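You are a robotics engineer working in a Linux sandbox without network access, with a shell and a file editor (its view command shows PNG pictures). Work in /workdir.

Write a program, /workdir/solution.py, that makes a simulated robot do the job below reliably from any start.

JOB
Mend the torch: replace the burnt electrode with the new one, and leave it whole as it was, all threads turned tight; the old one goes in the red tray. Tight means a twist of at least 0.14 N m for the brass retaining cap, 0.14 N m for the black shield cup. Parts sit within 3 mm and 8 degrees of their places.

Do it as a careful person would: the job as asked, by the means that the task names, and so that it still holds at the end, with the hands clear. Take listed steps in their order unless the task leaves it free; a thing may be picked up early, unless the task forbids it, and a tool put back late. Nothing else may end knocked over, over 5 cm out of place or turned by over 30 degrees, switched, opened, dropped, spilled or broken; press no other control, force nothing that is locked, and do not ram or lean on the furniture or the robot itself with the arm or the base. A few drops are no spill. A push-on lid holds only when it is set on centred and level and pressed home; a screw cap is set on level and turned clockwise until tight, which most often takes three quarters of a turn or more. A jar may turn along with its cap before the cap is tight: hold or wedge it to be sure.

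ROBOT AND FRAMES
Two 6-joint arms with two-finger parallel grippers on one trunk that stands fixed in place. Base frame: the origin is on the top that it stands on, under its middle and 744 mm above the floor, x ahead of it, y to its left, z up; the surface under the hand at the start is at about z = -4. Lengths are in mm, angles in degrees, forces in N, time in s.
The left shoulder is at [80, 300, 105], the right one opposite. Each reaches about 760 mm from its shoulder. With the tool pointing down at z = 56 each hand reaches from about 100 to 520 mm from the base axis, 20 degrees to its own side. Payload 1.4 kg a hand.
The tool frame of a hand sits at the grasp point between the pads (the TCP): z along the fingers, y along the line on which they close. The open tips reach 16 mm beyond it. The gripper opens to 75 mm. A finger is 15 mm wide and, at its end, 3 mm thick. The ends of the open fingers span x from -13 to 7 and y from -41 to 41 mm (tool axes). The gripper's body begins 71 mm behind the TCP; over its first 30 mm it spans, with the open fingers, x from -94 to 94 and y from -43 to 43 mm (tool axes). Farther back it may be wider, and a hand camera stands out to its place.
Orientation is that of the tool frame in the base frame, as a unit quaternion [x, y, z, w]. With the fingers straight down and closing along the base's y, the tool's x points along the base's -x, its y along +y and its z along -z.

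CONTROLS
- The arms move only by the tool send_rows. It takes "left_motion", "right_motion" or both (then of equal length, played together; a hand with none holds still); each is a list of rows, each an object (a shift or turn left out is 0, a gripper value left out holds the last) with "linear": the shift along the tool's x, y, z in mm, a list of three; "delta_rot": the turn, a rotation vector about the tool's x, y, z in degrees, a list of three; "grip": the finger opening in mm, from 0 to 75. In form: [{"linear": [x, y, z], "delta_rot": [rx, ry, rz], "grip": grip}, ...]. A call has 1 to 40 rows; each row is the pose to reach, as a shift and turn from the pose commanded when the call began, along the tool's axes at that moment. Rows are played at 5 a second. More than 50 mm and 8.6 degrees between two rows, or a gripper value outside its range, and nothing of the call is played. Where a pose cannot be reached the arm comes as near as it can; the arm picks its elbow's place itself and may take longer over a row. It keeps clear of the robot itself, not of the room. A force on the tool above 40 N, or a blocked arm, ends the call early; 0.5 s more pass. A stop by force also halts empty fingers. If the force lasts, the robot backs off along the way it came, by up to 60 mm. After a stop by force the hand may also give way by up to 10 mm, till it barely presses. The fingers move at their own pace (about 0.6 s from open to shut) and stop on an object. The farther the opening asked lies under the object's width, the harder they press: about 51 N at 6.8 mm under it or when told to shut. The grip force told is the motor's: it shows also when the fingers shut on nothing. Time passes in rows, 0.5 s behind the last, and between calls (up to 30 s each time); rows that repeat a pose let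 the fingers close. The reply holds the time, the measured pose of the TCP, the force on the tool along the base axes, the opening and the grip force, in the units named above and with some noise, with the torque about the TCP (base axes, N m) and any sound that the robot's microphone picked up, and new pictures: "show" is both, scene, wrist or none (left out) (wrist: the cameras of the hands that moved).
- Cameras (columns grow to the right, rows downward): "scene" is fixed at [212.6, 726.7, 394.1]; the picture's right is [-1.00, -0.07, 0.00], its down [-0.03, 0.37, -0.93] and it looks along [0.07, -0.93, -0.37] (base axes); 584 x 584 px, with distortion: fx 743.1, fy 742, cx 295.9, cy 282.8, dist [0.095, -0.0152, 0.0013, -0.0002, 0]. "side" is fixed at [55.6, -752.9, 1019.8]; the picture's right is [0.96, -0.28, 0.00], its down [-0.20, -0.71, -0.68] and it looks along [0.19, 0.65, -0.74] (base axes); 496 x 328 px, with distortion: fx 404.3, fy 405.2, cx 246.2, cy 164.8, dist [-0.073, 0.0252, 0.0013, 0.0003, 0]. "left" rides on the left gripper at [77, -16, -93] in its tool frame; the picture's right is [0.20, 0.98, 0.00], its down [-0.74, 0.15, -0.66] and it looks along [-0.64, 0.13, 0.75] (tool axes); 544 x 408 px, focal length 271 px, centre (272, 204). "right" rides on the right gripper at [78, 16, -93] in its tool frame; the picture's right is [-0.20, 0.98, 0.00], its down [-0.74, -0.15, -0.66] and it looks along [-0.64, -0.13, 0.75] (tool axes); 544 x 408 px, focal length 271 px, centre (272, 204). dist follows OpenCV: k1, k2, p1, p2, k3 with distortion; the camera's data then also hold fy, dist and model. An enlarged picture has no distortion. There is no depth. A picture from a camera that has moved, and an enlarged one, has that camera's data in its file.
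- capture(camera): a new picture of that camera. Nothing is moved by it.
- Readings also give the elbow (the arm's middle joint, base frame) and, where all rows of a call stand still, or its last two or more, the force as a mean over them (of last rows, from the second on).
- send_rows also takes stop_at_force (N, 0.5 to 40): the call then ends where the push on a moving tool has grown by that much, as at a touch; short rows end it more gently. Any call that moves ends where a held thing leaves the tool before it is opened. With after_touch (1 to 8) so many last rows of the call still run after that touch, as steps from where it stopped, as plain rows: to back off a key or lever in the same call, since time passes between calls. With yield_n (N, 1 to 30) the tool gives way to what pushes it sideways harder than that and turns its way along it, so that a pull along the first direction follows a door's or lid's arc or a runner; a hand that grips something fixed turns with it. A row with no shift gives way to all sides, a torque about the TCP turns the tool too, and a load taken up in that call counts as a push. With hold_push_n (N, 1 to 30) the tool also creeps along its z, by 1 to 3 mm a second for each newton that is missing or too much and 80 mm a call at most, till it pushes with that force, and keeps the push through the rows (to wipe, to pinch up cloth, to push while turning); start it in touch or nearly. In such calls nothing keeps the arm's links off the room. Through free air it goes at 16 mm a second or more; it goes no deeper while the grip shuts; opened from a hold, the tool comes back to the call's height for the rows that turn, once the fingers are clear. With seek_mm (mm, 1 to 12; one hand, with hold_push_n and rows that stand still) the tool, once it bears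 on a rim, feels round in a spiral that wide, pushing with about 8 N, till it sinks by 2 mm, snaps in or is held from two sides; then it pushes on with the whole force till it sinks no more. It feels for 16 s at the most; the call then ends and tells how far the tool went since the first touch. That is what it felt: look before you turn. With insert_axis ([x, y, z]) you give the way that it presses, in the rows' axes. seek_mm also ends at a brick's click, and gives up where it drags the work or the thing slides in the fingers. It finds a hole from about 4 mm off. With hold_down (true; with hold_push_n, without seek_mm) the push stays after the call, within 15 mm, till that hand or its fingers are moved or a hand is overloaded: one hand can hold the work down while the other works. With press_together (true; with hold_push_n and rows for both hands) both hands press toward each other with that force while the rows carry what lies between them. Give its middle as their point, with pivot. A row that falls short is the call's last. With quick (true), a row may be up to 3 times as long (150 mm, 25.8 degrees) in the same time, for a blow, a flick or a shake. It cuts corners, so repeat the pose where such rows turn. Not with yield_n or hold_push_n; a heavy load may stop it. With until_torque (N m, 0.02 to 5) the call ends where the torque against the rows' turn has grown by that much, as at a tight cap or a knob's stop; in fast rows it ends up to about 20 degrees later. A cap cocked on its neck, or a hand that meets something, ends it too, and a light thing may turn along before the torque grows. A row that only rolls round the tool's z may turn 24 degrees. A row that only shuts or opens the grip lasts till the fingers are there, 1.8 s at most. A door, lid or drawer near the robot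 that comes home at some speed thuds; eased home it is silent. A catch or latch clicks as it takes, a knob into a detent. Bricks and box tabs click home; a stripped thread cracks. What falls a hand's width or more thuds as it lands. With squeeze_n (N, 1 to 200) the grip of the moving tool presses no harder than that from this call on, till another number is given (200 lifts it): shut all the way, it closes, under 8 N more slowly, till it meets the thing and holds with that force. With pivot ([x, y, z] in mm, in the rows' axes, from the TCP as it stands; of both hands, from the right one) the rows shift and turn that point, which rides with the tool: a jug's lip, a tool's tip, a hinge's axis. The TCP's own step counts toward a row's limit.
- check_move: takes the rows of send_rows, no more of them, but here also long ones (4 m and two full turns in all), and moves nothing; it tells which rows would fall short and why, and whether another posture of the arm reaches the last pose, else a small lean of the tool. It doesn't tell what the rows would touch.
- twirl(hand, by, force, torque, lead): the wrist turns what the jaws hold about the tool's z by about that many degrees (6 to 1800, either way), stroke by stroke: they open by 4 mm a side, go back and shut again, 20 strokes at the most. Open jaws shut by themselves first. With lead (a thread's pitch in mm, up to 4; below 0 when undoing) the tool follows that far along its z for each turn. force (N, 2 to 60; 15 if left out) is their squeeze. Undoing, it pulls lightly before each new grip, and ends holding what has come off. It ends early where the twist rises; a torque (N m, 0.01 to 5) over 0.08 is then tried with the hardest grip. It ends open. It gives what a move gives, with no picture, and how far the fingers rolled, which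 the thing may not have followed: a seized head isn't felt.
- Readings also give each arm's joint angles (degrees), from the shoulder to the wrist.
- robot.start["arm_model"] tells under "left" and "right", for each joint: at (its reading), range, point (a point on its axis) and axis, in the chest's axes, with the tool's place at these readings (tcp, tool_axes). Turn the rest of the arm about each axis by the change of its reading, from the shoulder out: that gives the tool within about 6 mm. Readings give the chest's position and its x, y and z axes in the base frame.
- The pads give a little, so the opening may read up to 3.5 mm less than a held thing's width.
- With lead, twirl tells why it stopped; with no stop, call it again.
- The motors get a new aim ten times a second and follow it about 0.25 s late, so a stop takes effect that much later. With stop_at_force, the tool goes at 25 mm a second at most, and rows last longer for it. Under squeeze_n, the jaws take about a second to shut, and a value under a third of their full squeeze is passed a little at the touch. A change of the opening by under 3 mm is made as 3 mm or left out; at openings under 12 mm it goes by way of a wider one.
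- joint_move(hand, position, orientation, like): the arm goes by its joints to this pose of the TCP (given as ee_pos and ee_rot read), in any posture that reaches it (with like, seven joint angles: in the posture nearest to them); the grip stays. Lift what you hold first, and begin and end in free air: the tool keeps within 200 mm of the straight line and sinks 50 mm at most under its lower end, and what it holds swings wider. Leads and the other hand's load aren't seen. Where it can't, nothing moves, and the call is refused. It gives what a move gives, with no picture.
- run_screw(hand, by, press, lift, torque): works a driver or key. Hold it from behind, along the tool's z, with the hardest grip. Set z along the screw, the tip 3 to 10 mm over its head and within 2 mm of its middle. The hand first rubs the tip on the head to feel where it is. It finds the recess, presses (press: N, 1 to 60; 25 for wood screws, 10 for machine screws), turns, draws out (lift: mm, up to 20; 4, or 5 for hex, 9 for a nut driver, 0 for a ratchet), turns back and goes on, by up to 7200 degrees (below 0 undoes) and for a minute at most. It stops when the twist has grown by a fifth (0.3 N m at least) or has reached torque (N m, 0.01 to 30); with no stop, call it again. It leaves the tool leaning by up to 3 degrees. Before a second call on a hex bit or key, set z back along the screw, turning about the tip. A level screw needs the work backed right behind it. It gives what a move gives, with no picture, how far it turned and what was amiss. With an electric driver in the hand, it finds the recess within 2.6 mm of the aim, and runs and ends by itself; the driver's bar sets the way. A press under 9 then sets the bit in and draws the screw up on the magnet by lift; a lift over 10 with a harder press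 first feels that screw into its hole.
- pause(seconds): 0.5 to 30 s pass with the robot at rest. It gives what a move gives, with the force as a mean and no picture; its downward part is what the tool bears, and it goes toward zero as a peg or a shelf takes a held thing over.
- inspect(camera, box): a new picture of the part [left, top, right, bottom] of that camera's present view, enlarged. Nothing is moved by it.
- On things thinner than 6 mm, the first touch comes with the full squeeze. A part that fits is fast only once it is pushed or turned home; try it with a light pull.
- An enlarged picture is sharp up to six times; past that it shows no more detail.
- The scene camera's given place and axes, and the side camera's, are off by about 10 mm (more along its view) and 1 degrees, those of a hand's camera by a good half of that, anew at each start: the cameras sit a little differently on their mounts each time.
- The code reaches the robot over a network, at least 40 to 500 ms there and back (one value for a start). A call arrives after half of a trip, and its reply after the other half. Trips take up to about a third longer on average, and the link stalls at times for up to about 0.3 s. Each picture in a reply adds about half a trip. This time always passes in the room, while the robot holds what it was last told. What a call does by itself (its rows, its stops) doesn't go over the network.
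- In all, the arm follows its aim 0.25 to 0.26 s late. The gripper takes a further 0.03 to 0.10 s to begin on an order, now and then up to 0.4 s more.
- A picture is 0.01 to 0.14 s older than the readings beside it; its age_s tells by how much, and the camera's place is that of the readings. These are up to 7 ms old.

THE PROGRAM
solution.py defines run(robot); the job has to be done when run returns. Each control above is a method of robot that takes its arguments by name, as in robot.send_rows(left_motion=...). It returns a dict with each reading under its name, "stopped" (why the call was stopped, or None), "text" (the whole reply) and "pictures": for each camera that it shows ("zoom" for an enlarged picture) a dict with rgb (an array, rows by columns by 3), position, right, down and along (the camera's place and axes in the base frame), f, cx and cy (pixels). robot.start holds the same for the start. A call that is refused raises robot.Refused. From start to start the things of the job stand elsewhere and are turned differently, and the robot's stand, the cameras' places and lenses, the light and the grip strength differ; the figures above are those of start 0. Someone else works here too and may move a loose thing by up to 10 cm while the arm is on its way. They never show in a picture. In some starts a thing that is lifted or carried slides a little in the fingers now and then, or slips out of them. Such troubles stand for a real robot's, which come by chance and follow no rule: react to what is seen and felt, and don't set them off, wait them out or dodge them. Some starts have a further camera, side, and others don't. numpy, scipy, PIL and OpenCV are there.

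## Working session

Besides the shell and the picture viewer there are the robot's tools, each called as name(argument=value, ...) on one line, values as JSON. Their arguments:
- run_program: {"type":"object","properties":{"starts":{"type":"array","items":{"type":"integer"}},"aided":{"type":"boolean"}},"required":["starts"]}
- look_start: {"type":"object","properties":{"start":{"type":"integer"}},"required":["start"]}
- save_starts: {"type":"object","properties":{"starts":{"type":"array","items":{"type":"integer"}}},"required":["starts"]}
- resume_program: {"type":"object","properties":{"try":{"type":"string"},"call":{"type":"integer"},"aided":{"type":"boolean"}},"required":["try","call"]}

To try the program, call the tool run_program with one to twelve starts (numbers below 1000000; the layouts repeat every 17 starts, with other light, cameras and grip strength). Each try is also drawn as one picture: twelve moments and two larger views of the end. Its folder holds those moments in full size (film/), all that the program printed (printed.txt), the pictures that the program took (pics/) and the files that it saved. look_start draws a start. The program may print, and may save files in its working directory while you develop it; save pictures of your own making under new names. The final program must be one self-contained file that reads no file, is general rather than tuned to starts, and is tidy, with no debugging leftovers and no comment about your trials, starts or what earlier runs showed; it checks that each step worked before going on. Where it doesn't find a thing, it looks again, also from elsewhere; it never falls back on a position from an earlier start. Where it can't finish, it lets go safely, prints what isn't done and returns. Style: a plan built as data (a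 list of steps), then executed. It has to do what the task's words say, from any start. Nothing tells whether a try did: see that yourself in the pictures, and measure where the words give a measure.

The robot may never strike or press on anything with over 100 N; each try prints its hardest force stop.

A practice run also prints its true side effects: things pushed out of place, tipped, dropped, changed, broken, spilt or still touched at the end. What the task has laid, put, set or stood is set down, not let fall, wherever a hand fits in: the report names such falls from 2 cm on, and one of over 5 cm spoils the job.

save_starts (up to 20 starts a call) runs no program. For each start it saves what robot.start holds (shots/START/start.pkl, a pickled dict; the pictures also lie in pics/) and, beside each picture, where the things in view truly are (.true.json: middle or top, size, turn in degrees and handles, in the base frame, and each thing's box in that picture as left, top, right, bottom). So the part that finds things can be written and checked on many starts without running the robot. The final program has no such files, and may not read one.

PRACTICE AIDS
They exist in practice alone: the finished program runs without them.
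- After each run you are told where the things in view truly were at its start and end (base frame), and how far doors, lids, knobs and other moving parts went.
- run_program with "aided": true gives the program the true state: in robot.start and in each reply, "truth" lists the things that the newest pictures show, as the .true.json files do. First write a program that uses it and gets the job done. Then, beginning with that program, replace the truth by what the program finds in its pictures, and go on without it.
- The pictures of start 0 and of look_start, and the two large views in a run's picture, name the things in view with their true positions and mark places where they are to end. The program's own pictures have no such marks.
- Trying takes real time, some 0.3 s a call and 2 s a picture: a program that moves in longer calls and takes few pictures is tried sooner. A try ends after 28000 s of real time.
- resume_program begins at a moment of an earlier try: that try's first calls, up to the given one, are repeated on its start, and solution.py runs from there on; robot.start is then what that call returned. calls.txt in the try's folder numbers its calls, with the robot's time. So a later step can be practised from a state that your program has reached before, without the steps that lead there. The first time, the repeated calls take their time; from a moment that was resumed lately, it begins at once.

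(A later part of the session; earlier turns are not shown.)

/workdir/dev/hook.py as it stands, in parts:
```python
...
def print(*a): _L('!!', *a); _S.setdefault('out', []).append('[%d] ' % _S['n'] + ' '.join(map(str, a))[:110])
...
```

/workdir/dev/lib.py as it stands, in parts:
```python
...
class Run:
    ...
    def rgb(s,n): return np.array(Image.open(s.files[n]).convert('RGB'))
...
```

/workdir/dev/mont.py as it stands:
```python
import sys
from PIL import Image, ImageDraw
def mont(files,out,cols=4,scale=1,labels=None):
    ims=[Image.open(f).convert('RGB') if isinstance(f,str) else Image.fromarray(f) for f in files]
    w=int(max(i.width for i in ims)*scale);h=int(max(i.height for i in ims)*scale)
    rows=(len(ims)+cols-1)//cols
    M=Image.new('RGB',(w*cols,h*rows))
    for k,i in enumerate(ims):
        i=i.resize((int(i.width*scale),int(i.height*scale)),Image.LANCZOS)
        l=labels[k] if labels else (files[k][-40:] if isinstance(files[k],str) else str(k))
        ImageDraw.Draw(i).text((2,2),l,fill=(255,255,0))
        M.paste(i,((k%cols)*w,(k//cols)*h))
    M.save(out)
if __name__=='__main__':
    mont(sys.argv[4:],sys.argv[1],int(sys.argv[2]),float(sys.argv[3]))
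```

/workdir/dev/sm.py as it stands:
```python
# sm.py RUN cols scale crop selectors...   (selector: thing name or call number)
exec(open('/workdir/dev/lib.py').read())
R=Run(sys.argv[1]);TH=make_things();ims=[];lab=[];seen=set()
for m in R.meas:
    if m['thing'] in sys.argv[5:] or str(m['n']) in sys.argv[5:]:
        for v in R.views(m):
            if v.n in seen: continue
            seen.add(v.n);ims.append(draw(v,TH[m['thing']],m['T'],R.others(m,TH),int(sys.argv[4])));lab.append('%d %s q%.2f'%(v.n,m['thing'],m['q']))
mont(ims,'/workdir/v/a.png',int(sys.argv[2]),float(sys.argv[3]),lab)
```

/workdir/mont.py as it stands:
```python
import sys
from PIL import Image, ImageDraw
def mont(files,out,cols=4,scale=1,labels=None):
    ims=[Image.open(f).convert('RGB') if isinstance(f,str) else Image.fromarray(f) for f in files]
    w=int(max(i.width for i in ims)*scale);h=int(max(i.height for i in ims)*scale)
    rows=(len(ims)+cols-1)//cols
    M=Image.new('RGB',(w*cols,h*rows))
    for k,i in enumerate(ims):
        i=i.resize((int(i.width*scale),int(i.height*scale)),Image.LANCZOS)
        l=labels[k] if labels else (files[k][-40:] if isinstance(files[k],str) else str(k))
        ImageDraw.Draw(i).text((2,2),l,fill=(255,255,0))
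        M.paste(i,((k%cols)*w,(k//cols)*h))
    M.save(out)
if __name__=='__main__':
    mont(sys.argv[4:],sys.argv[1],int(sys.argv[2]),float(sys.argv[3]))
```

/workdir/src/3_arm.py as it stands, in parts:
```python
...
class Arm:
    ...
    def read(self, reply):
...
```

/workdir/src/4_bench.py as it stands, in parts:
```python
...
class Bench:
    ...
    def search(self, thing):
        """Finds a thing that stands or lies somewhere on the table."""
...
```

run_program(starts=[3,7,8,9,10,11,13,14,15,16], aided=true)

```text
start 3: the program ran to its end; ended at 1167 s after 635 calls; force stops 0; side effects: none; picture: runs/014_start3/film.png
truly, at the start (base frame, mm): new electrode middle [149.0, -149.0, 20.0], turned 161.0 degrees; black shield cup middle [241.0, -51.0, 96.0], turned -103.0 degrees; red tray top [276.0, 95.0, 4.0], turned -103.0 degrees; blue inlet guide middle [372.0, 260.0, 18.0], turned 167.0 degrees; brass outlet guide middle [315.0, 278.0, 18.0], turned -13.0 degrees; yellow axle cap middle [235.0, 331.0, 8.0], turned 77.0 degrees; red pivot cap middle [249.0, 389.0, 8.0], turned 77.0 degrees; pressure roller middle [264.0, 453.0, 6.0], turned -103.0 degrees; feed drive leaflet middle [633.0, 411.0, 132.0], turned -103.0 degrees; red tray middle [276.0, 95.0, 12.0], turned -103.0 degrees; black roll knob middle [280.0, 521.0, 12.0], turned 77.0 degrees; torch leaflet middle [506.0, -16.0, 132.0], turned -108.0 degrees; square-bored drive roll middle [297.0, 594.0, 6.0], turned -103.0 degrees; pressure arm middle [400.0, 664.0, 19.0], turned -13.0 degrees
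truly, at the end (base frame, mm): new electrode middle [241.0, -51.0, 92.0], turned 124.0 degrees; black shield cup middle [241.0, -51.0, 96.0], turned 15.0 degrees; burnt electrode middle [275.0, 95.0, 24.0], turned -84.0 degrees; red tray top [276.0, 95.0, 4.0], turned -103.0 degrees; yellow axle cap middle [235.0, 331.0, 8.0], turned 77.0 degrees; brass outlet guide middle [315.0, 278.0, 18.0], turned -13.0 degrees; red pivot cap middle [249.0, 389.0, 8.0], turned 77.0 degrees; blue inlet guide middle [372.0, 260.0, 18.0], turned 167.0 degrees; pressure roller middle [264.0, 453.0, 6.0], turned -103.0 degrees; black roll knob middle [280.0, 521.0, 12.0], turned 77.0 degrees; red tray middle [276.0, 95.0, 12.0], turned -103.0 degrees; square-bored drive roll middle [297.0, 594.0, 6.0], turned -103.0 degrees; feed drive leaflet middle [633.0, 411.0, 132.0], turned -103.0 degrees; torch leaflet middle [508.0, -8.0, 132.0], turned -109.0 degrees
[635] The torch is mended.

start 7: the program ran to its end; ended at 1258 s after 703 calls; force stops 0; side effects: none; picture: runs/014_start7/film.png
truly, at the start (base frame, mm): new electrode middle [225.0, 7.0, 13.0], turned -27.0 degrees; black shield cup middle [293.0, -80.0, 89.0], turned -90.0 degrees; red tray top [292.0, 70.0, -3.0], turned -90.0 degrees; blue inlet guide middle [346.0, 254.0, 11.0], turned -180.0 degrees; brass outlet guide middle [286.0, 257.0, 11.0], turned 0.0 degrees; torch leaflet middle [457.0, -161.0, 125.0], turned -89.0 degrees; feed drive leaflet middle [564.0, 462.0, 125.0], turned -90.0 degrees; yellow axle cap middle [196.0, 290.0, 1.0], turned 90.0 degrees; red pivot cap middle [196.0, 350.0, 1.0], turned 90.0 degrees; pressure roller middle [195.0, 415.0, -1.0],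 turned -90.0 degrees; red tray middle [292.0, 70.0, 5.0], turned -90.0 degrees; pressure arm middle [278.0, 652.0, 12.0], turned 0.0 degrees
truly, at the end (base frame, mm): new electrode middle [293.0, -80.0, 85.0], turned -17.0 degrees; black shield cup middle [293.0, -80.0, 89.0], turned 5.0 degrees; burnt electrode middle [290.0, 69.0, 17.0], turned -104.0 degrees; red tray top [292.0, 70.0, -3.0], turned -90.0 degrees; brass outlet guide middle [286.0, 257.0, 11.0], turned 0.0 degrees; yellow axle cap middle [196.0, 290.0, 1.0], turned 90.0 degrees; red pivot cap middle [196.0, 350.0, 1.0], turned 90.0 degrees; blue inlet guide middle [346.0, 254.0, 11.0], turned -180.0 degrees; pressure roller middle [195.0, 415.0, -1.0], turned -90.0 degrees; black roll knob middle [195.0, 485.0, 5.0], turned 90.0 degrees; red tray middle [292.0, 70.0, 5.0], turned -90.0 degrees; torch leaflet middle [457.0, -161.0, 125.0], turned -89.0 degrees; square-bored drive roll middle [195.0, 560.0, -1.0], turned -90.0 degrees; feed drive leaflet middle [564.0, 462.0, 125.0], turned -90.0 degrees; pressure arm middle [278.0, 652.0, 12.0], turned 0.0 degrees
[44] While trying to look over the table: the right camera does not see its fingertips
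[555] While trying to screw the shield cup on: the shield cup is not where it was
[703] The torch is mended.

start 8: the program ran to its end; ended at 1318 s after 617 calls; force stops 0; side effects: none; picture: runs/014_start8/film.png
truly, at the start (base frame, mm): new electrode middle [282.0, -175.0, 11.0], turned -135.0 degrees; black shield cup middle [264.0, -9.0, 87.0], turned -93.0 degrees; red tray top [272.0, 140.0, -5.0], turned -93.0 degrees; blue inlet guide middle [337.0, 320.0, 9.0], turned 177.0 degrees; brass outlet guide middle [277.0, 327.0, 9.0], turned -3.0 degrees; red tray middle [272.0, 140.0, 3.0], turned -93.0 degrees; yellow axle cap middle [189.0, 365.0, -1.0], turned 87.0 degrees; red pivot cap middle [192.0, 425.0, -1.0], turned 87.0 degrees; feed drive leaflet middle [566.0, 515.0, 123.0], turned -93.0 degrees; pressure roller middle [195.0, 490.0, -3.0], turned -93.0 degrees; torch leaflet middle [493.0, -30.0, 123.0], turned -103.0 degrees; black roll knob middle [199.0, 560.0, 3.0], turned 87.0 degrees; square-bored drive roll middle [203.0, 635.0, -3.0], turned -93.0 degrees
truly, at the end (base frame, mm): black shield cup middle [264.0, -9.0, 87.0], turned 27.0 degrees; burnt electrode middle [271.0, 140.0, 15.0], turned -44.0 degrees; red tray top [272.0, 140.0, -5.0], turned -93.0 degrees; brass outlet guide middle [277.0, 327.0, 9.0], turned -3.0 degrees; yellow axle cap middle [189.0, 365.0, -1.0], turned 87.0 degrees; blue inlet guide middle [337.0, 320.0, 9.0], turned 177.0 degrees; red pivot cap middle [192.0, 425.0, -1.0], turned 87.0 degrees; red tray middle [272.0, 140.0, 3.0], turned -93.0 degrees; pressure roller middle [195.0, 490.0, -3.0], turned -93.0 degrees; black roll knob middle [199.0, 560.0,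 3.0], turned 87.0 degrees; square-bored drive roll middle [203.0, 635.0, -3.0], turned -93.0 degrees; torch leaflet middle [493.0, -30.0, 123.0], turned -103.0 degrees; feed drive leaflet middle [566.0, 515.0, 123.0], turned -93.0 degrees
[617] The torch is mended.

start 9: the program ran to its end; ended at 1344 s after 650 calls; force stops 0; side effects: none; picture: runs/014_start9/film.png
truly, at the start (base frame, mm): new electrode middle [175.0, -117.0, 11.0], turned -71.0 degrees; black shield cup middle [269.0, 8.0, 87.0], turned -82.0 degrees; red tray top [247.0, 157.0, -5.0], turned -82.0 degrees; blue inlet guide middle [274.0, 346.0, 9.0], turned -171.0 degrees; brass outlet guide middle [215.0, 341.0, 9.0], turned 9.0 degrees; red tray middle [247.0, 157.0, 3.0], turned -82.0 degrees; torch leaflet middle [482.0, -50.0, 123.0], turned -83.0 degrees; feed drive leaflet middle [460.0, 583.0, 123.0], turned -82.0 degrees; yellow axle cap middle [121.0, 360.0, -1.0], turned 98.0 degrees; red pivot cap middle [112.0, 420.0, -1.0], turned 98.0 degrees; pressure roller middle [102.0, 484.0, -3.0], turned -82.0 degrees; black roll knob middle [92.0, 553.0, 3.0], turned 98.0 degrees
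truly, at the end (base frame, mm): new electrode middle [269.0, 8.0, 83.0], turned -104.0 degrees; black shield cup middle [269.0, 8.0, 87.0], turned -125.0 degrees; burnt electrode middle [248.0, 156.0, 15.0], turned -35.0 degrees; red tray top [247.0, 157.0, -5.0], turned -82.0 degrees; brass outlet guide middle [215.0, 341.0, 9.0], turned 9.0 degrees; blue inlet guide middle [274.0, 346.0, 9.0], turned -171.0 degrees; yellow axle cap middle [121.0, 360.0, -1.0], turned 98.0 degrees; red tray middle [247.0, 157.0, 3.0], turned -82.0 degrees; red pivot cap middle [112.0, 420.0, -1.0], turned 98.0 degrees; pressure roller middle [102.0, 484.0, -3.0], turned -82.0 degrees; black roll knob middle [92.0, 553.0, 3.0], turned 98.0 degrees; feed drive leaflet middle [460.0, 583.0, 123.0], turned -82.0 degrees; torch leaflet middle [482.0, -50.0, 123.0], turned -83.0 degrees
[650] The torch is mended.

start 10: the program ran to its end; ended at 634 s after 277 calls; force stops 0; side effects: torch swirl is still touched; picture: runs/014_start10/film.png
truly, at the start (base frame, mm): new electrode middle [160.0, -95.0, 12.0], turned -61.0 degrees; black shield cup middle [243.0, -10.0, 88.0], turned -86.0 degrees; red tray top [234.0, 139.0, -4.0], turned -86.0 degrees; blue inlet guide middle [277.0, 325.0, 10.0], turned -176.0 degrees; brass outlet guide middle [217.0, 326.0, 10.0], turned 4.0 degrees; red tray middle [234.0, 139.0, 4.0], turned -86.0 degrees; feed drive leaflet middle [482.0, 546.0, 125.0], turned -86.0 degrees; torch leaflet middle [516.0, -31.0, 125.0], turned -86.0 degrees; yellow axle cap middle [125.0, 353.0, 0.0], turned 94.0 degrees; black roll knob middle [112.0, 547.0, 4.0], turned 94.0 degrees
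truly, at the end (base frame, mm): new electrode middle [160.0, -95.0, 12.0], turned -61.0 degrees; cream swirl ring middle [243.0, -323.0, 209.0], turned -53.0 degrees; copper torch nozzle middle [338.0, -183.0, 5.0], turned -121.0 degrees; brass retaining cap middle [153.0, 1.0, 12.0], turned 48.0 degrees; black shield cup middle [341.0, -96.0, 26.0], turned 12.0 degrees; burnt electrode middle [244.0, -11.0, 84.0], turned -87.0 degrees; red tray top [234.0, 139.0, -4.0], turned -86.0 degrees; yellow axle cap middle [125.0, 353.0, 0.0], turned 94.0 degrees; red tray middle [234.0, 139.0, 4.0], turned -86.0 degrees; black roll knob middle [112.0, 547.0, 4.0], turned 94.0 degrees; feed drive leaflet middle [482.0, 546.0, 125.0], turned -86.0 degrees; square-bored drive roll middle [107.0, 622.0, -2.0], turned -86.0 degrees; torch leaflet middle [516.0, -31.0, 125.0], turned -86.0 degrees
[275] While trying to take the swirl ring off: the swirl ring cannot be brought to its place
[276] While trying to take the swirl ring off: the swirl ring cannot be brought to its place
[276] While trying to take the swirl ring off: the swirl ring cannot be brought to its place
[276] While trying to put down what the hands hold: the swirl ring cannot be brought to its place
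[276] While trying to put down what the hands hold: the swirl ring cannot be brought to its place
[276] While trying to put down what the hands hold: the swirl ring cannot be brought to its place
[277] Not done: take the swirl ring off; put the burnt electrode in the tray; put the new electrode in; put the swir

start 11: the program ran to its end; ended at 1258 s after 661 calls; force stops 0; side effects: none; picture: runs/014_start11/film.png
truly, at the start (base frame, mm): new electrode middle [264.0, -73.0, 10.0], turned 117.0 degrees; black shield cup middle [348.0, 45.0, 87.0], turned -78.0 degrees; red tray top [426.0, 86.0, -6.0], turned 108.0 degrees; blue inlet guide middle [331.0, 382.0, 8.0], turned -168.0 degrees; brass outlet guide middle [272.0, 374.0, 8.0], turned 12.0 degrees; red tray middle [426.0, 86.0, 2.0], turned 108.0 degrees; yellow axle cap middle [177.0, 387.0, -2.0], turned 102.0 degrees; torch leaflet middle [598.0, 72.0, 123.0], turned -80.0 degrees; red pivot cap middle [164.0, 445.0, -2.0], turned 102.0 degrees; feed drive leaflet middle [501.0, 631.0, 123.0], turned -78.0 degrees; pressure roller middle [151.0, 509.0, -4.0], turned -78.0 degrees; black roll knob middle [136.0, 577.0, 2.0], turned 102.0 degrees
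truly, at the end (base frame, mm): new electrode middle [348.0, 46.0, 82.0], turned 121.0 degrees; copper torch nozzle middle [348.0, 45.0, 103.0], turned -78.0 degrees; brass retaining cap middle [348.0, 45.0, 85.0], turned 40.0 degrees; black shield cup middle [348.0, 45.0, 87.0], turned 41.0 degrees; burnt electrode middle [426.0, 86.0, 14.0], turned -64.0 degrees; red tray top [426.0, 86.0, -6.0], turned 108.0 degrees; brass outlet guide middle [272.0, 374.0, 8.0], turned 12.0 degrees; yellow axle cap middle [177.0, 387.0, -2.0], turned 102.0 degrees; blue inlet guide middle [331.0, 382.0, 8.0], turned -168.0 degrees; red pivot cap middle [164.0, 445.0, -2.0], turned 102.0 degrees; pressure roller middle [151.0, 509.0, -4.0], turned -78.0 degrees; black roll knob middle [136.0, 577.0, 2.0], turned 102.0 degrees; square-bored drive roll middle [120.0, 651.0, -4.0], turned -78.0 degrees; red tray middle [426.0, 86.0, 2.0], turned 108.0 degrees; feed drive leaflet middle [501.0, 631.0, 123.0], turned -78.0 degrees
[661] The torch is mended.

start 13: the program ran to its end; ended at 1432 s after 627 calls; force stops 0; side effects: none; picture: runs/014_start13/film.png
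truly, at the start (base frame, mm): new electrode middle [165.0, -18.0, 15.0], turned 56.0 degrees; black shield cup middle [275.0, -42.0, 91.0], turned -87.0 degrees; red tray top [268.0, 108.0, -1.0], turned -87.0 degrees; blue inlet guide middle [314.0, 293.0, 13.0], turned -177.0 degrees; brass outlet guide middle [254.0, 295.0, 13.0], turned 3.0 degrees; feed drive leaflet middle [522.0, 511.0, 127.0], turned -87.0 degrees; torch leaflet middle [513.0, -69.0, 127.0], turned -83.0 degrees; red tray middle [268.0, 108.0, 7.0], turned -87.0 degrees; yellow axle cap middle [162.0, 323.0, 3.0], turned 93.0 degrees; red pivot cap middle [159.0, 383.0, 3.0], turned 93.0 degrees; square-bored drive roll middle [149.0, 593.0, 1.0], turned -87.0 degrees; pressure arm middle [228.0, 689.0, 14.0], turned 3.0 degrees
truly, at the end (base frame, mm): new electrode middle [275.0, -42.0, 87.0], turned 36.0 degrees; black shield cup middle [275.0, -42.0, 91.0], turned 25.0 degrees; burnt electrode middle [268.0, 107.0, 19.0], turned -44.0 degrees; red tray top [268.0, 108.0, -1.0], turned -87.0 degrees; brass outlet guide middle [254.0, 295.0, 13.0], turned 3.0 degrees; blue inlet guide middle [314.0, 293.0, 13.0], turned -177.0 degrees; yellow axle cap middle [162.0, 323.0, 3.0], turned 93.0 degrees; red pivot cap middle [159.0, 383.0, 3.0], turned 93.0 degrees; red tray middle [268.0, 108.0, 7.0], turned -87.0 degrees; square-bored drive roll middle [149.0, 593.0, 1.0], turned -87.0 degrees; feed drive leaflet middle [522.0, 511.0, 127.0], turned -87.0 degrees; torch leaflet middle [513.0, -69.0, 127.0], turned -83.0 degrees; pressure arm middle [228.0, 689.0, 14.0], turned 3.0 degrees
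[627] The torch is mended.

start 14: the program ran to its end; ended at 871 s after 434 calls; force stops 0; side effects: none; picture: runs/014_start14/film.png
truly, at the start (base frame, mm): new electrode middle [108.0, -45.0, 15.0], turned 85.0 degrees; black shield cup middle [241.0, -86.0, 91.0], turned -94.0 degrees; red tray top [251.0, 63.0, -1.0], turned -94.0 degrees; blue inlet guide middle [318.0, 242.0, 13.0], turned 176.0 degrees; brass outlet guide middle [259.0, 250.0, 13.0], turned -4.0 degrees; feed drive leaflet middle [551.0, 434.0, 128.0], turned -94.0 degrees; yellow axle cap middle [171.0, 289.0, 3.0], turned 86.0 degrees; red pivot cap middle [175.0, 349.0, 3.0], turned 86.0 degrees; torch leaflet middle [457.0, -86.0, 128.0], turned -90.0 degrees; pressure roller middle [180.0, 414.0, 1.0], turned -94.0 degrees; red tray middle [251.0, 63.0, 7.0], turned -94.0 degrees; pressure arm middle [279.0, 645.0, 15.0], turned -4.0 degrees
truly, at the end (base frame, mm): new electrode middle [108.0, -45.0, 15.0], turned 85.0 degrees; cream swirl ring middle [308.0, -179.0, 3.0], turned -148.0 degrees; copper torch nozzle middle [156.0, 50.0, 8.0], turned -68.0 degrees; brass retaining cap middle [141.0, -116.0, 15.0], turned 73.0 degrees; black shield cup middle [296.0, -324.0, 29.0], turned -32.0 degrees; burnt electrode middle [251.0, 63.0, 19.0], turned -51.0 degrees; red tray top [251.0, 63.0, -1.0], turned -94.0 degrees; brass outlet guide middle [259.0, 250.0, 13.0], turned -4.0 degrees; yellow axle cap middle [171.0, 289.0, 3.0], turned 86.0 degrees; blue inlet guide middle [318.0, 242.0, 13.0], turned 176.0 degrees; red pivot cap middle [175.0, 349.0, 3.0], turned 86.0 degrees; pressure roller middle [180.0, 414.0, 1.0], turned -94.0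 degrees; red tray middle [251.0, 63.0, 7.0], turned -94.0 degrees; feed drive leaflet middle [551.0, 434.0, 128.0], turned -94.0 degrees; pressure arm middle [279.0, 645.0, 15.0], turned -4.0 degrees
[304] While trying to put the new electrode in: the new electrode is not where it was
[385] While trying to put the new electrode in: the new electrode is not to be found
[430] While trying to put the new electrode in: the left arm was stopped on its way
[433] While trying to take the hands clear: the left arm was stopped on its way
[434] Not done: put the new electrode in; put the swirl ring on; put the nozzle on; screw the retaining cap on; scre

start 15: the program ran to its end; ended at 644 s after 308 calls; force stops 0; side effects: torch swirl is still touched; picture: runs/014_start15/film.png
truly, at the start (base frame, mm): new electrode middle [98.0, -53.0, 11.0], turned 37.0 degrees; black shield cup middle [165.0, -38.0, 87.0], turned -101.0 degrees; red tray top [194.0, 109.0, -5.0], turned -101.0 degrees; blue inlet guide middle [283.0, 278.0, 9.0], turned 169.0 degrees; feed drive leaflet middle [538.0, 438.0, 124.0], turned -101.0 degrees; brass outlet guide middle [225.0, 293.0, 9.0], turned -11.0 degrees; torch leaflet middle [391.0, -109.0, 124.0], turned -86.0 degrees; yellow axle cap middle [143.0, 343.0, -1.0], turned 79.0 degrees; red pivot cap middle [155.0, 402.0, -1.0], turned 79.0 degrees; red tray middle [194.0, 109.0, 3.0], turned -101.0 degrees; pressure roller middle [167.0, 466.0, -3.0], turned -101.0 degrees; black roll knob middle [181.0, 534.0, 3.0], turned 79.0 degrees; square-bored drive roll middle [195.0, 608.0, -3.0], turned -101.0 degrees; pressure arm middle [295.0, 682.0, 10.0], turned -11.0 degrees
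truly, at the end (base frame, mm): new electrode middle [98.0, -53.0, 11.0], turned 37.0 degrees; cream swirl ring middle [242.0, -349.0, 209.0], turned -85.0 degrees; copper torch nozzle middle [240.0, -83.0, 3.0], turned -117.0 degrees; brass retaining cap middle [270.0, -369.0, 10.0], turned -72.0 degrees; black shield cup middle [231.0, -185.0, 25.0], turned -21.0 degrees; burnt electrode middle [164.0, -38.0, 83.0], turned -101.0 degrees; red tray top [194.0, 109.0, -5.0], turned -101.0 degrees; brass outlet guide middle [225.0, 293.0, 9.0], turned -11.0 degrees; blue inlet guide middle [283.0, 278.0, 9.0], turned 169.0 degrees; yellow axle cap middle [143.0, 343.0, -1.0], turned 79.0 degrees; red pivot cap middle [155.0, 402.0, -1.0], turned 79.0 degrees; pressure roller middle [167.0, 466.0, -3.0], turned -101.0 degrees; red tray middle [194.0, 109.0, 3.0], turned -101.0 degrees; torch leaflet middle [391.0, -109.0, 124.0], turned -86.0 degrees; black roll knob middle [181.0, 534.0, 3.0], turned 79.0 degrees; feed drive leaflet middle [538.0, 438.0, 124.0], turned -101.0 degrees
[282] While trying to take the swirl ring off: the right hand was held up
[287] While trying to take the swirl ring off: the right hand was held up
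[292] While trying to take the swirl ring off: the right hand was held up
[297] While trying to put down what the hands hold: the right hand was held up
[302] While trying to put down what the hands hold: the right hand was held up
[307] While trying to put down what the hands hold: the right hand was held up
[308] Not done: take the swirl ring off; put the burnt electrode in the tray; put the new electrode in; put the swir

start 16: the program ran to its end; ended at 1202 s after 638 calls; force stops 0; side effects: none; picture: runs/014_start16/film.png
truly, at the start (base frame, mm): new electrode middle [227.0, -193.0, 13.0], turned -11.0 degrees; black shield cup middle [296.0, -118.0, 89.0], turned -105.0 degrees; red tray top [335.0, 27.0, -3.0], turned -105.0 degrees; brass outlet guide middle [379.0, 209.0, 11.0], turned -15.0 degrees; red pivot cap middle [316.0, 322.0, 1.0], turned 75.0 degrees; torch leaflet middle [462.0, -286.0, 126.0], turned -115.0 degrees; blue inlet guide middle [436.0, 190.0, 11.0], turned 165.0 degrees; yellow axle cap middle [300.0, 264.0, 1.0], turned 75.0 degrees; pressure roller middle [333.0, 385.0, -1.0], turned -105.0 degrees; black roll knob middle [351.0, 452.0, 5.0], turned 75.0 degrees; square-bored drive roll middle [370.0, 525.0, -1.0], turned -105.0 degrees; feed drive leaflet middle [700.0, 333.0, 126.0], turned -105.0 degrees; red tray middle [335.0, 27.0, 5.0], turned -105.0 degrees; pressure arm middle [474.0, 592.0, 13.0], turned -15.0 degrees; orange-knobbed tensioner middle [515.0, 667.0, 3.0], turned -105.0 degrees
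truly, at the end (base frame, mm): new electrode middle [297.0, -118.0, 85.0], turned 26.0 degrees; black shield cup middle [296.0, -118.0, 89.0], turned -4.0 degrees; burnt electrode middle [334.0, 27.0, 17.0], turned -123.0 degrees; red tray top [335.0, 27.0, -3.0], turned -105.0 degrees; yellow axle cap middle [300.0, 264.0, 1.0], turned 75.0 degrees; red pivot cap middle [316.0, 322.0, 1.0], turned 75.0 degrees; brass outlet guide middle [379.0, 209.0, 11.0], turned -15.0 degrees; torch leaflet middle [462.0, -286.0, 126.0], turned -115.0 degrees; blue inlet guide middle [436.0, 190.0, 11.0], turned 165.0 degrees; square-bored drive roll middle [370.0, 525.0, -1.0], turned -105.0 degrees; red tray middle [335.0, 27.0, 5.0], turned -105.0 degrees; pressure arm middle [474.0, 592.0, 13.0], turned -15.0 degrees
[342] While trying to put the swirl ring on: the swirl ring is not where it was
[638] The torch is mended.
```

```bash
cd /workdir && f(){ echo == $1; awk -v a=$2 -v b=$3 '{n=substr($1,2)+0} n>=a&&n<=b' runs/014_start$1/log.txt | grep -v " move " | cut -c1-185; }; f 10 262 276 | head -12; f 15 268 287; f 14 298 434 | grep -v "examine" | head -24;  f 14 298 434 | grep examine | head -12; f 7 552 575; f 16 339 362
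```

```text
== 10
[264 605s]   lower -> -1.52 F [-3.8 -1.2  9.7] side [ 0.1 -0.1]
[267 609s]   measure nozzle [267] q 0.87 at [ 112.7 -160.2   11.3] lean 0.25 d [ 0.   0.1 -0.2  0.2 -0.4  1.5] TRUE@267 [ 111.4 -162.9   13. ] tilt 0
[267 609s] STEP take the swirl ring off / locate cpu 38
[267 609s] STEP take the swirl ring off / set_aside cpu 38
[267 609s]   grasp swirl ring cost 3.26 right q [ 60.1   5.3 104.6  46.5  90.1  -6. ] z [ 0.1  0.3 -0.9]
[270 613s]   measure swirl ring [269, 270] q 0.99 at [-0.2  0.1 91.9] lean 0.23 d [ 0.2  0.  -1.8 -0.2  0.1 -0.1] TRUE@270 [ 0.  0. 92.] tilt 0
[274 623s]   shut right swirl ring 20.00 F [-0.6  0.3 -0.4]
[275 626s]   !! While trying to take the swirl ring off: the swirl ring cannot be brought to its place
[276 628s] STEP take the swirl ring off / locate cpu 39
[276 628s] STEP take the swirl ring off / set_aside cpu 39
[276 628s]   !! While trying to take the swirl ring off: the swirl ring cannot be brought to its place
== 15
[270 586s]   measure nozzle [270] q 0.88 at [ 73.4 -46.9  11.5] lean 1.27 d [-0.5 -0.3  1.6  4.  -2.7  0.7] TRUE@270 [ 72.8 -48.5  12. ] tilt 0
[270 586s] STEP take the swirl ring off / locate cpu 38
[270 586s] STEP take the swirl ring off / set_aside cpu 38
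[270 586s]   grasp swirl ring cost 2.90 right q [ 69.4  -7.7 117.7  48.   89.5  -1.5] z [ 0.1  0.3 -0.9]
[273 589s]   measure swirl ring [272, 273] q 0.99 at [-0.1  0.1 91.9] lean 1.45 d [ 1.3 -0.7 -0.1 -0.1  0.1 -0.1] TRUE@273 [ 0.  0. 92.] tilt 0
[277 598s]   shut right swirl ring 19.80 F [-0.9 -0.5 -0.1]
[279 605s]   carried to [  79.6 -239.2    0. ] q [  8.8 -26.7 133.3  53.1  90.3  -1.1]
[280 605s]   bare True [  79.6 -239.2    0. ]
[281 605s]   measure swirl ring [281] q 0.53 at [  79.8 -237.1   81.8] lean 0.35 d [-0.3  0.4 -0.   0.5  0.1 -0.7] TRUE@281 [  78.7 -238.    82. ] tilt 1
[282 607s]   !! While trying to take the swirl ring off: the right hand was held up
[283 609s] STEP take the swirl ring off / locate cpu 39
[283 609s] STEP take the swirl ring off / set_aside cpu 39
[284 611s]   carried to [  79.6 -239.2    0. ] q [  8.5 -26.9 134.2  52.5  90.2  -1.2]
[285 611s]   bare True [  79.6 -239.2    0. ]
[286 611s]   measure swirl ring [286] q 0.58 at [  78.1 -237.8   78.3] lean 0.56 d [-0.7 -0.2  0.   0.2  0.3 -0.5] TRUE@286 [  77.7 -239.    78. ] tilt 1
[287 614s]   !! While trying to take the swirl ring off: the right hand was held up
== 14
[298 574s]   lower -> -2.30 F [-0.8 -0.2  9.1] side [0.9 0.3]
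[301 578s]   measure burnt electrode [301] q 0.96 at [ 14.4 147.9  21. ] lean 0.05 d [-0.   0.1  0.5  2.4 -1.7  1.3] TRUE@301 [ 11.8 148.9  24. ] tilt 0
[301 578s] STEP put the new electrode in / locate cpu 35
[301 578s] STEP put the new electrode in / mount cpu 35
[301 578s]   grasp new electrode cost 28.89 right q [79.9 33.4 91.8 71.7 88.6  4.1] z [-0.1 -0.3 -0.9]
[304 587s]   measure new electrode [304] q 0.20 at [-125.3   56.4    3.9] lean 69.80 d [  7.5  -1.2 -11.9   2.4  -0.3  -0.8] TRUE@304 [-132.5   42.6   20. ] tilt 0
[304 587s]   !! While trying to put the new electrode in: the new electrode is not where it was
[306 590s] STEP put the new electrode in / locate cpu 36
[385 758s]   !! While trying to put the new electrode in: the new electrode is not to be found
[387 763s] STEP put the new electrode in / locate cpu 52
[430 864s]   !! While trying to put the new electrode in: the left arm was stopped on its way
[433 870s]   !! While trying to take the hands clear: the left arm was stopped on its way
[434 872s]   !! Not done: put the new electrode in; put the swirl ring on; put the nozzle on; screw the retaining cap on; screw the shield cup on; see that the burnt electrode is in the
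[312 597s]   examine new electrode [-131.6   42.7   19.9] False TRUE@312 [-132.5   42.6   20. ] tilt 0
[317 609s]   examine new electrode [-78.4 137.5   6.1] False TRUE@317 [-132.5   42.6   20. ] tilt 0
[325 630s]   examine new electrode [-82.8 123.8  19.9] False TRUE@325 [-132.5   42.6   20. ] tilt 0
[329 638s]   examine new electrode [ 38.6 318.6   6.1] False TRUE@329 [-132.5   42.6   20. ] tilt 0
[336 654s]   examine new electrode [-132.4   43.1   20. ] False TRUE@336 [-132.5   42.6   20. ] tilt 0
[340 664s]   examine new electrode [  76.8 -349.     6.2] False TRUE@340 [-132.5   42.6   20. ] tilt 0
[345 675s]   examine new electrode [-24.4 125.    6.1] False TRUE@345 [-132.5   42.6   20. ] tilt 0
[348 683s]   examine new electrode [ 342.3 -193.8    6.2] False TRUE@348 [-132.5   42.6   20. ] tilt 0
[354 693s]   examine new electrode [  79.8 -251.4    6.1] False TRUE@354 [-132.5   42.6   20. ] tilt 0
[359 702s]   examine new electrode [286.7 203.8   6.1] False TRUE@359 [-132.5   42.6   20. ] tilt 0
[366 714s]   examine new electrode [ 241.9 -214.8    6.2] False TRUE@366 [-132.5   42.6   20. ] tilt 0
[373 728s]   examine new electrode [-84.6 149.   19.9] False TRUE@373 [-132.5   42.6   20. ] tilt 0
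== 7
[553 954s]   measure retaining cap [552, 553] q 1.00 at [-0.2  0.2 94.5] lean 0.15 d [ 0.1  0.1 -0.3 -0.   0.1 -0.2] TRUE@553 [ 0.  0. 95.] tilt 0
[553 954s] STEP screw the shield cup on / locate cpu 51
[553 954s] STEP screw the shield cup on / mount cpu 51
[553 954s]   grasp shield cup cost 0.73 right q [ 55.5 -12.  136.8  36.1  78.9 -28.9] z [ 0.   0.3 -0.9]
[555 958s]   measure shield cup [555] q 0.00 at [-100.9  -15.9   33.5] lean 0.22 d [0. 0. 0. 0. 0. 0.] TRUE@555 [-143.3 -107.    34. ] tilt 0
[555 958s]   !! While trying to screw the shield cup on: the shield cup is not where it was
[557 961s] STEP screw the shield cup on / locate cpu 52
[564 977s]   examine shield cup [ 82.2 463.3  23.7] False TRUE@564 [-143.3 -107.    34. ] tilt 0
[568 986s]   examine shield cup [-213.9  605.8   23.1] False TRUE@568 [-143.3 -107.    34. ] tilt 0
[572 996s]   examine shield cup [-303.2  150.4   23.5] False TRUE@572 [-143.3 -107.    34. ] tilt 0
== 16
[340 644s]   measure swirl ring [340] q 1.00 at [ -69.9 -257.5    8.3] lean 0.07 d [-0.1  0.  -0.1  0.   0.  -0.5] TRUE@340 [ -69.7 -258.3    8. ] tilt 0
[342 646s]   measure swirl ring [342] q 0.00 at [ -69.9 -257.5    8.3] lean 0.07 d [0. 0. 0. 0. 0. 0.] TRUE@341 [ -79.6 -194.3    8. ] tilt 0
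[342 646s]   !! While trying to put the swirl ring on: the swirl ring is not where it was
[344 650s] STEP put the swirl ring on / locate cpu 37
[350 659s]   examine swirl ring [ -79.3 -193.3    8. ] True [ -79.9 -193.5    8.2] lean 0.48 TRUE@350 [ -79.6 -194.3    8. ] tilt 0
[350 659s] STEP put the swirl ring on / mount cpu 38
[350 659s]   grasp swirl ring cost 5.81 right q [-10.8 -18.7 145.6  48.1  73.3 -59.4] z [ 0.2  0.3 -0.9]
[352 662s]   measure swirl ring [352] q 1.00 at [ -79.7 -194.3    7.7] lean 0.41 d [ 0.1  0.   0.3  0.3 -0.8 -0.5] TRUE@352 [ -79.6 -194.3    8. ] tilt 0
[354 665s]   measure swirl ring [354] q 0.98 at [ -79.8 -194.     7.6] lean 0.30 d [ 0.1  0.1  0.9 -0.1  0.3 -0.2] TRUE@354 [ -79.6 -194.3    8. ] tilt 0
[354 665s]   measure swirl ring [352, 354] q 0.99 at [ -79.7 -194.1    7.6] lean 0.19 d [ 0.1  0.1 -2.1  0.1 -0.1  0. ] TRUE@354 [ -79.6 -194.3    8. ] tilt 0
[357 670s]   shut right swirl ring 20.00 F [-0.3  0.2  0.4]
[359 677s]   carried to [-0.5 -0.  84. ] q [ 36.2  -1.4 101.1  63.2  90.8   4.4]
[361 677s]   measure swirl ring [360, 361] q 1.00 at [ -0.9   1.8 142. ] lean 0.30 d [-0.1 -0.4 -0.  -0.3 -0.3  0.5] TRUE@361 [  0.2   2.  142. ] tilt 0
```

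```bash
cd /workdir && cat > dev/map.py <<'E'
exec(open('/workdir/dev/lib.py').read())
import re
ims=[];lab=[]
for name in sys.argv[1:]:
    R=Run(name);D=R.D;im=np.zeros((350,540,3),np.uint8);px=lambda p:(int(270-p[1]/2),int(325-p[0]/2))
    for p in D['table']: cv2.circle(im,px(p),2,(60,110,60),-1)
    c=D['clutter'];c=c[np.argsort(c[:,2])]
    for p in c: k=int(min(255,60+p[2]*1.3));cv2.circle(im,px(p),1,(k,k,k),-1)
    t0=D['poses']['torch'][:3,3];cv2.circle(im,px(t0),14,(0,80,255),-1)
    if D['poses']['tray'] is not None: cv2.circle(im,px(D['poses']['tray'][:3,3]),18,(255,0,0),1)
    for l in open(R.dir+'/log.txt'):
        g=re.search(r'carried to \[([^\]]*)\]',l)
        if g: cv2.circle(im,px(t0+np.array(g[1].split(),float)),7,(255,255,0),1)
    for y in(300,-300): cv2.circle(im,px((80,y)),20,(255,0,255),1)
    ims.append(im);lab.append(name)
mont(ims,'/workdir/v/b.png',3,1,lab)
E
python3 dev/map.py 14_3 14_10 14_14 14_15 14_16 14_7; python3 dev/sm.py 14_14 6 .85 1 new;  python3 - <<'E'
exec(open('/workdir/dev/lib.py').read())
for nm,n in(('14_15',282),('14_14',430),('14_14',433)):
    R=Run(nm);r=R.rec[n-1];print(r[1],r[2]['text'][:900].replace('\n',' | '));print(R.rec[n-2][2]['text'][:300].replace('\n',' | '))
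E
```

```text
{'right_motion': 8} clock: 606.9 | left_ee_pos: [244.4, 297.4, 226.0] | left_ee_rot: [0.791, 0.582, 0.14, 0.13] | left_ft_force: [0.9, -0.5, -0.1] | left_wrist_torque: [0.03, 0.03, 0.04] | left_gripper_width: 75.0 | left_grip_force: 0.2 | left_joint angles: [18.9, -34.7, 0.0, 109.0, 84.2, 94.6, -89.3] | left_elbow: [-62.9, 341.9, 322.0] | right_ee_pos: [253.5, -273.9, 58.6] | right_ee_rot: [-0.081, 0.981, 0.009, 0.176] | right_ft_force: [-0.4, 0.5, 0.8] | right_wrist_torque: [0.01, 0.0, -0.03] | right_gripper_width: 19.8 | right_grip_force: 21.7 | right_joint angles: [8.2, -26.0, 0.0, 139.6, 46.0, 90.2, -1.4] | right_elbow: [-34.9, -313.9, 342.1] | right hand out of reach, approached as far as the arm can: row 4 (row 4: the arm would meet the robot's body; short by 13.0 mm and 0.0 degrees) | right joints allow a turn about the tool's z of: [130.0, -130.0] | chest position: [-0.0, 0.1, 105.0] | chest axes: [[1.0, 0.0, 0.0], [0.0, 1.0, 0.0], [0.0, 
3.64 times; it has an f, cx and cy of its own
{'left_motion': 7} clock: 863.6 | left_ee_pos: [539.9, 130.6, 162.8] | left_ee_rot: [0.135, 0.921, -0.062, 0.36] | left_ft_force: [-13.9, 1.3, 23.1] | left_mean force: [-14.37, 0.75, 22.71] | left_wrist_torque: [0.77, -0.52, 0.46] | left_gripper_width: 74.9 | left_grip_force: 0.0 | left_joint angles: [19.5, 23.9, 0.0, 74.7, 38.7, 90.9, 2.5] | left_elbow: [180.0, 258.1, 346.0] | right_ee_pos: [236.5, -401.6, 226.7] | right_ee_rot: [-0.604, 0.775, -0.171, 0.073] | right_ft_force: [0.4, 0.2, 0.3] | right_mean force: [0.37, -0.47, 0.15] | right_wrist_torque: [0.01, -0.01, -0.03] | right_gripper_width: 74.9 | right_grip_force: 0.0 | right_joint angles: [-12.5, -30.3, 0.0, 107.3, 82.3, 96.0, -89.4] | right_elbow: [-50.8, -275.9, 332.9] | left joints allow a turn about the tool's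 z of: [120.0, -110.0] | chest position: [0.0, -0.1, 105.0] | chest axes: [[1.0, 0.0, 0.0005], [0.0, 1.0, 0.0001], [-0.0005, -0.0001, 1.0]]
3.83 times; it has an f, cx and cy of its own
{'left_motion': 17} clock: 869.7 | left_ee_pos: [269.7, 281.1, 236.5] | left_ee_rot: [0.651, 0.745, 0.077, 0.122] | left_ft_force: [0.6, -0.4, 0.6] | left_wrist_torque: [0.01, 0.01, -0.04] | left_gripper_width: 74.9 | left_grip_force: 0.1 | left_joint angles: [18.1, -19.3, 0.0, 95.6, 87.4, 92.5, -64.6] | left_elbow: [-3.9, 321.0, 353.9] | left hand out of reach, approached as far as the arm can: row 13 (row 13: joint 4 at its end (1 is at the shoulder); short by 22.0 mm and 5.0 degrees) | right_ee_pos: [236.5, -401.6, 226.7] | right_ee_rot: [-0.604, 0.775, -0.171, 0.073] | right_ft_force: [0.4, -0.6, 0.4] | right_wrist_torque: [-0.03, -0.01, -0.02] | right_gripper_width: 74.9 | right_grip_force: 0.1 | right_joint angles: [-12.5, -30.3, 0.0, 107.3, 82.3, 96.0, -89.4] | right_elbow: [-50.8, -275.9, 332.9] | left joints allow a turn about the tool's z of: [30.0, -170.0] | chest position: [0.0, -0.1, 105.0] | chest axes: [[1.0, 0.0, 0.0], [0.0, 1.0, 
clock: 866.5 | left_ee_pos: [544.5, 130.8, 171.3] | left_ee_rot: [0.139, 0.92, -0.06, 0.361] | left_ft_force: [-9.2, 0.3, 15.7] | left_mean force: [-9.14, -0.21, 15.48] | left_wrist_torque: [0.64, -0.43, 0.31] | left_gripper_width: 74.9 | left_grip_force: 0.1 | left_joint angles: [19.4, 25.1, 0.0, 71.1, 41.0, 90.9,
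```

View /workdir/v/b.png

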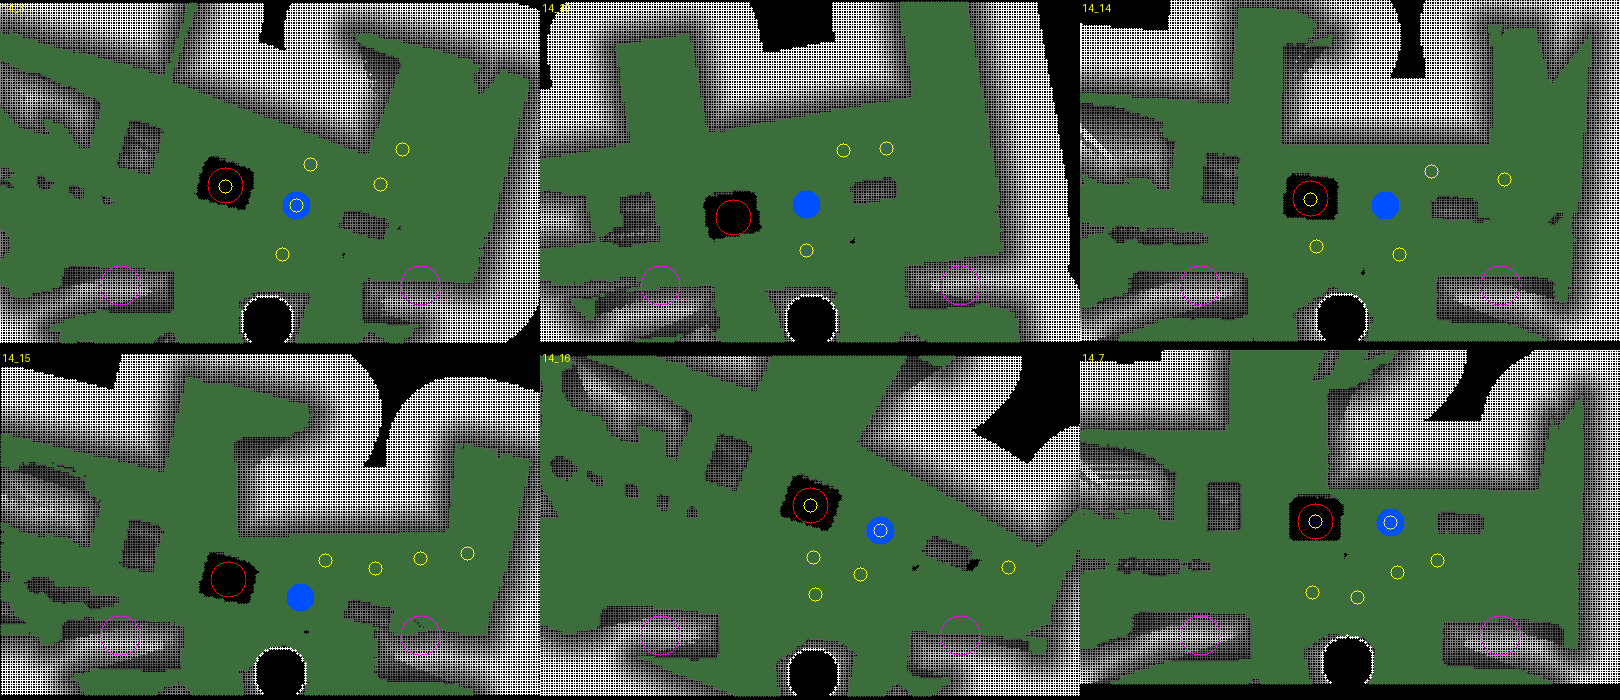

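```bash
cd /workdir && grep -m3 "examine new" runs/014_start14/log.txt; python3 - <<'E'
exec(open('/workdir/dev/lib.py').read())
R=Run('14_14');ns=[v[0][0]['n'] for m in R.meas if m['thing']=='new' for v in m['views']][:6];print(ns)
mont([R.rgb(n)[::-1,::-1] for n in ns],'/workdir/v/a.png',3,.8,[str(n) for n in ns])
E
```

```text
[94 149s]   examine new electrode [-134.1   40.9   19.9] True [-127.7   56.7    4.7] lean 77.25 TRUE@94 [-132.5   42.6   20. ] tilt 0
[312 597s]   examine new electrode [-131.6   42.7   19.9] False TRUE@312 [-132.5   42.6   20. ] tilt 0
[317 609s]   examine new electrode [-78.4 137.5   6.1] False TRUE@317 [-132.5   42.6   20. ] tilt 0
[92, 94, 304, 310, 312, 315]
```

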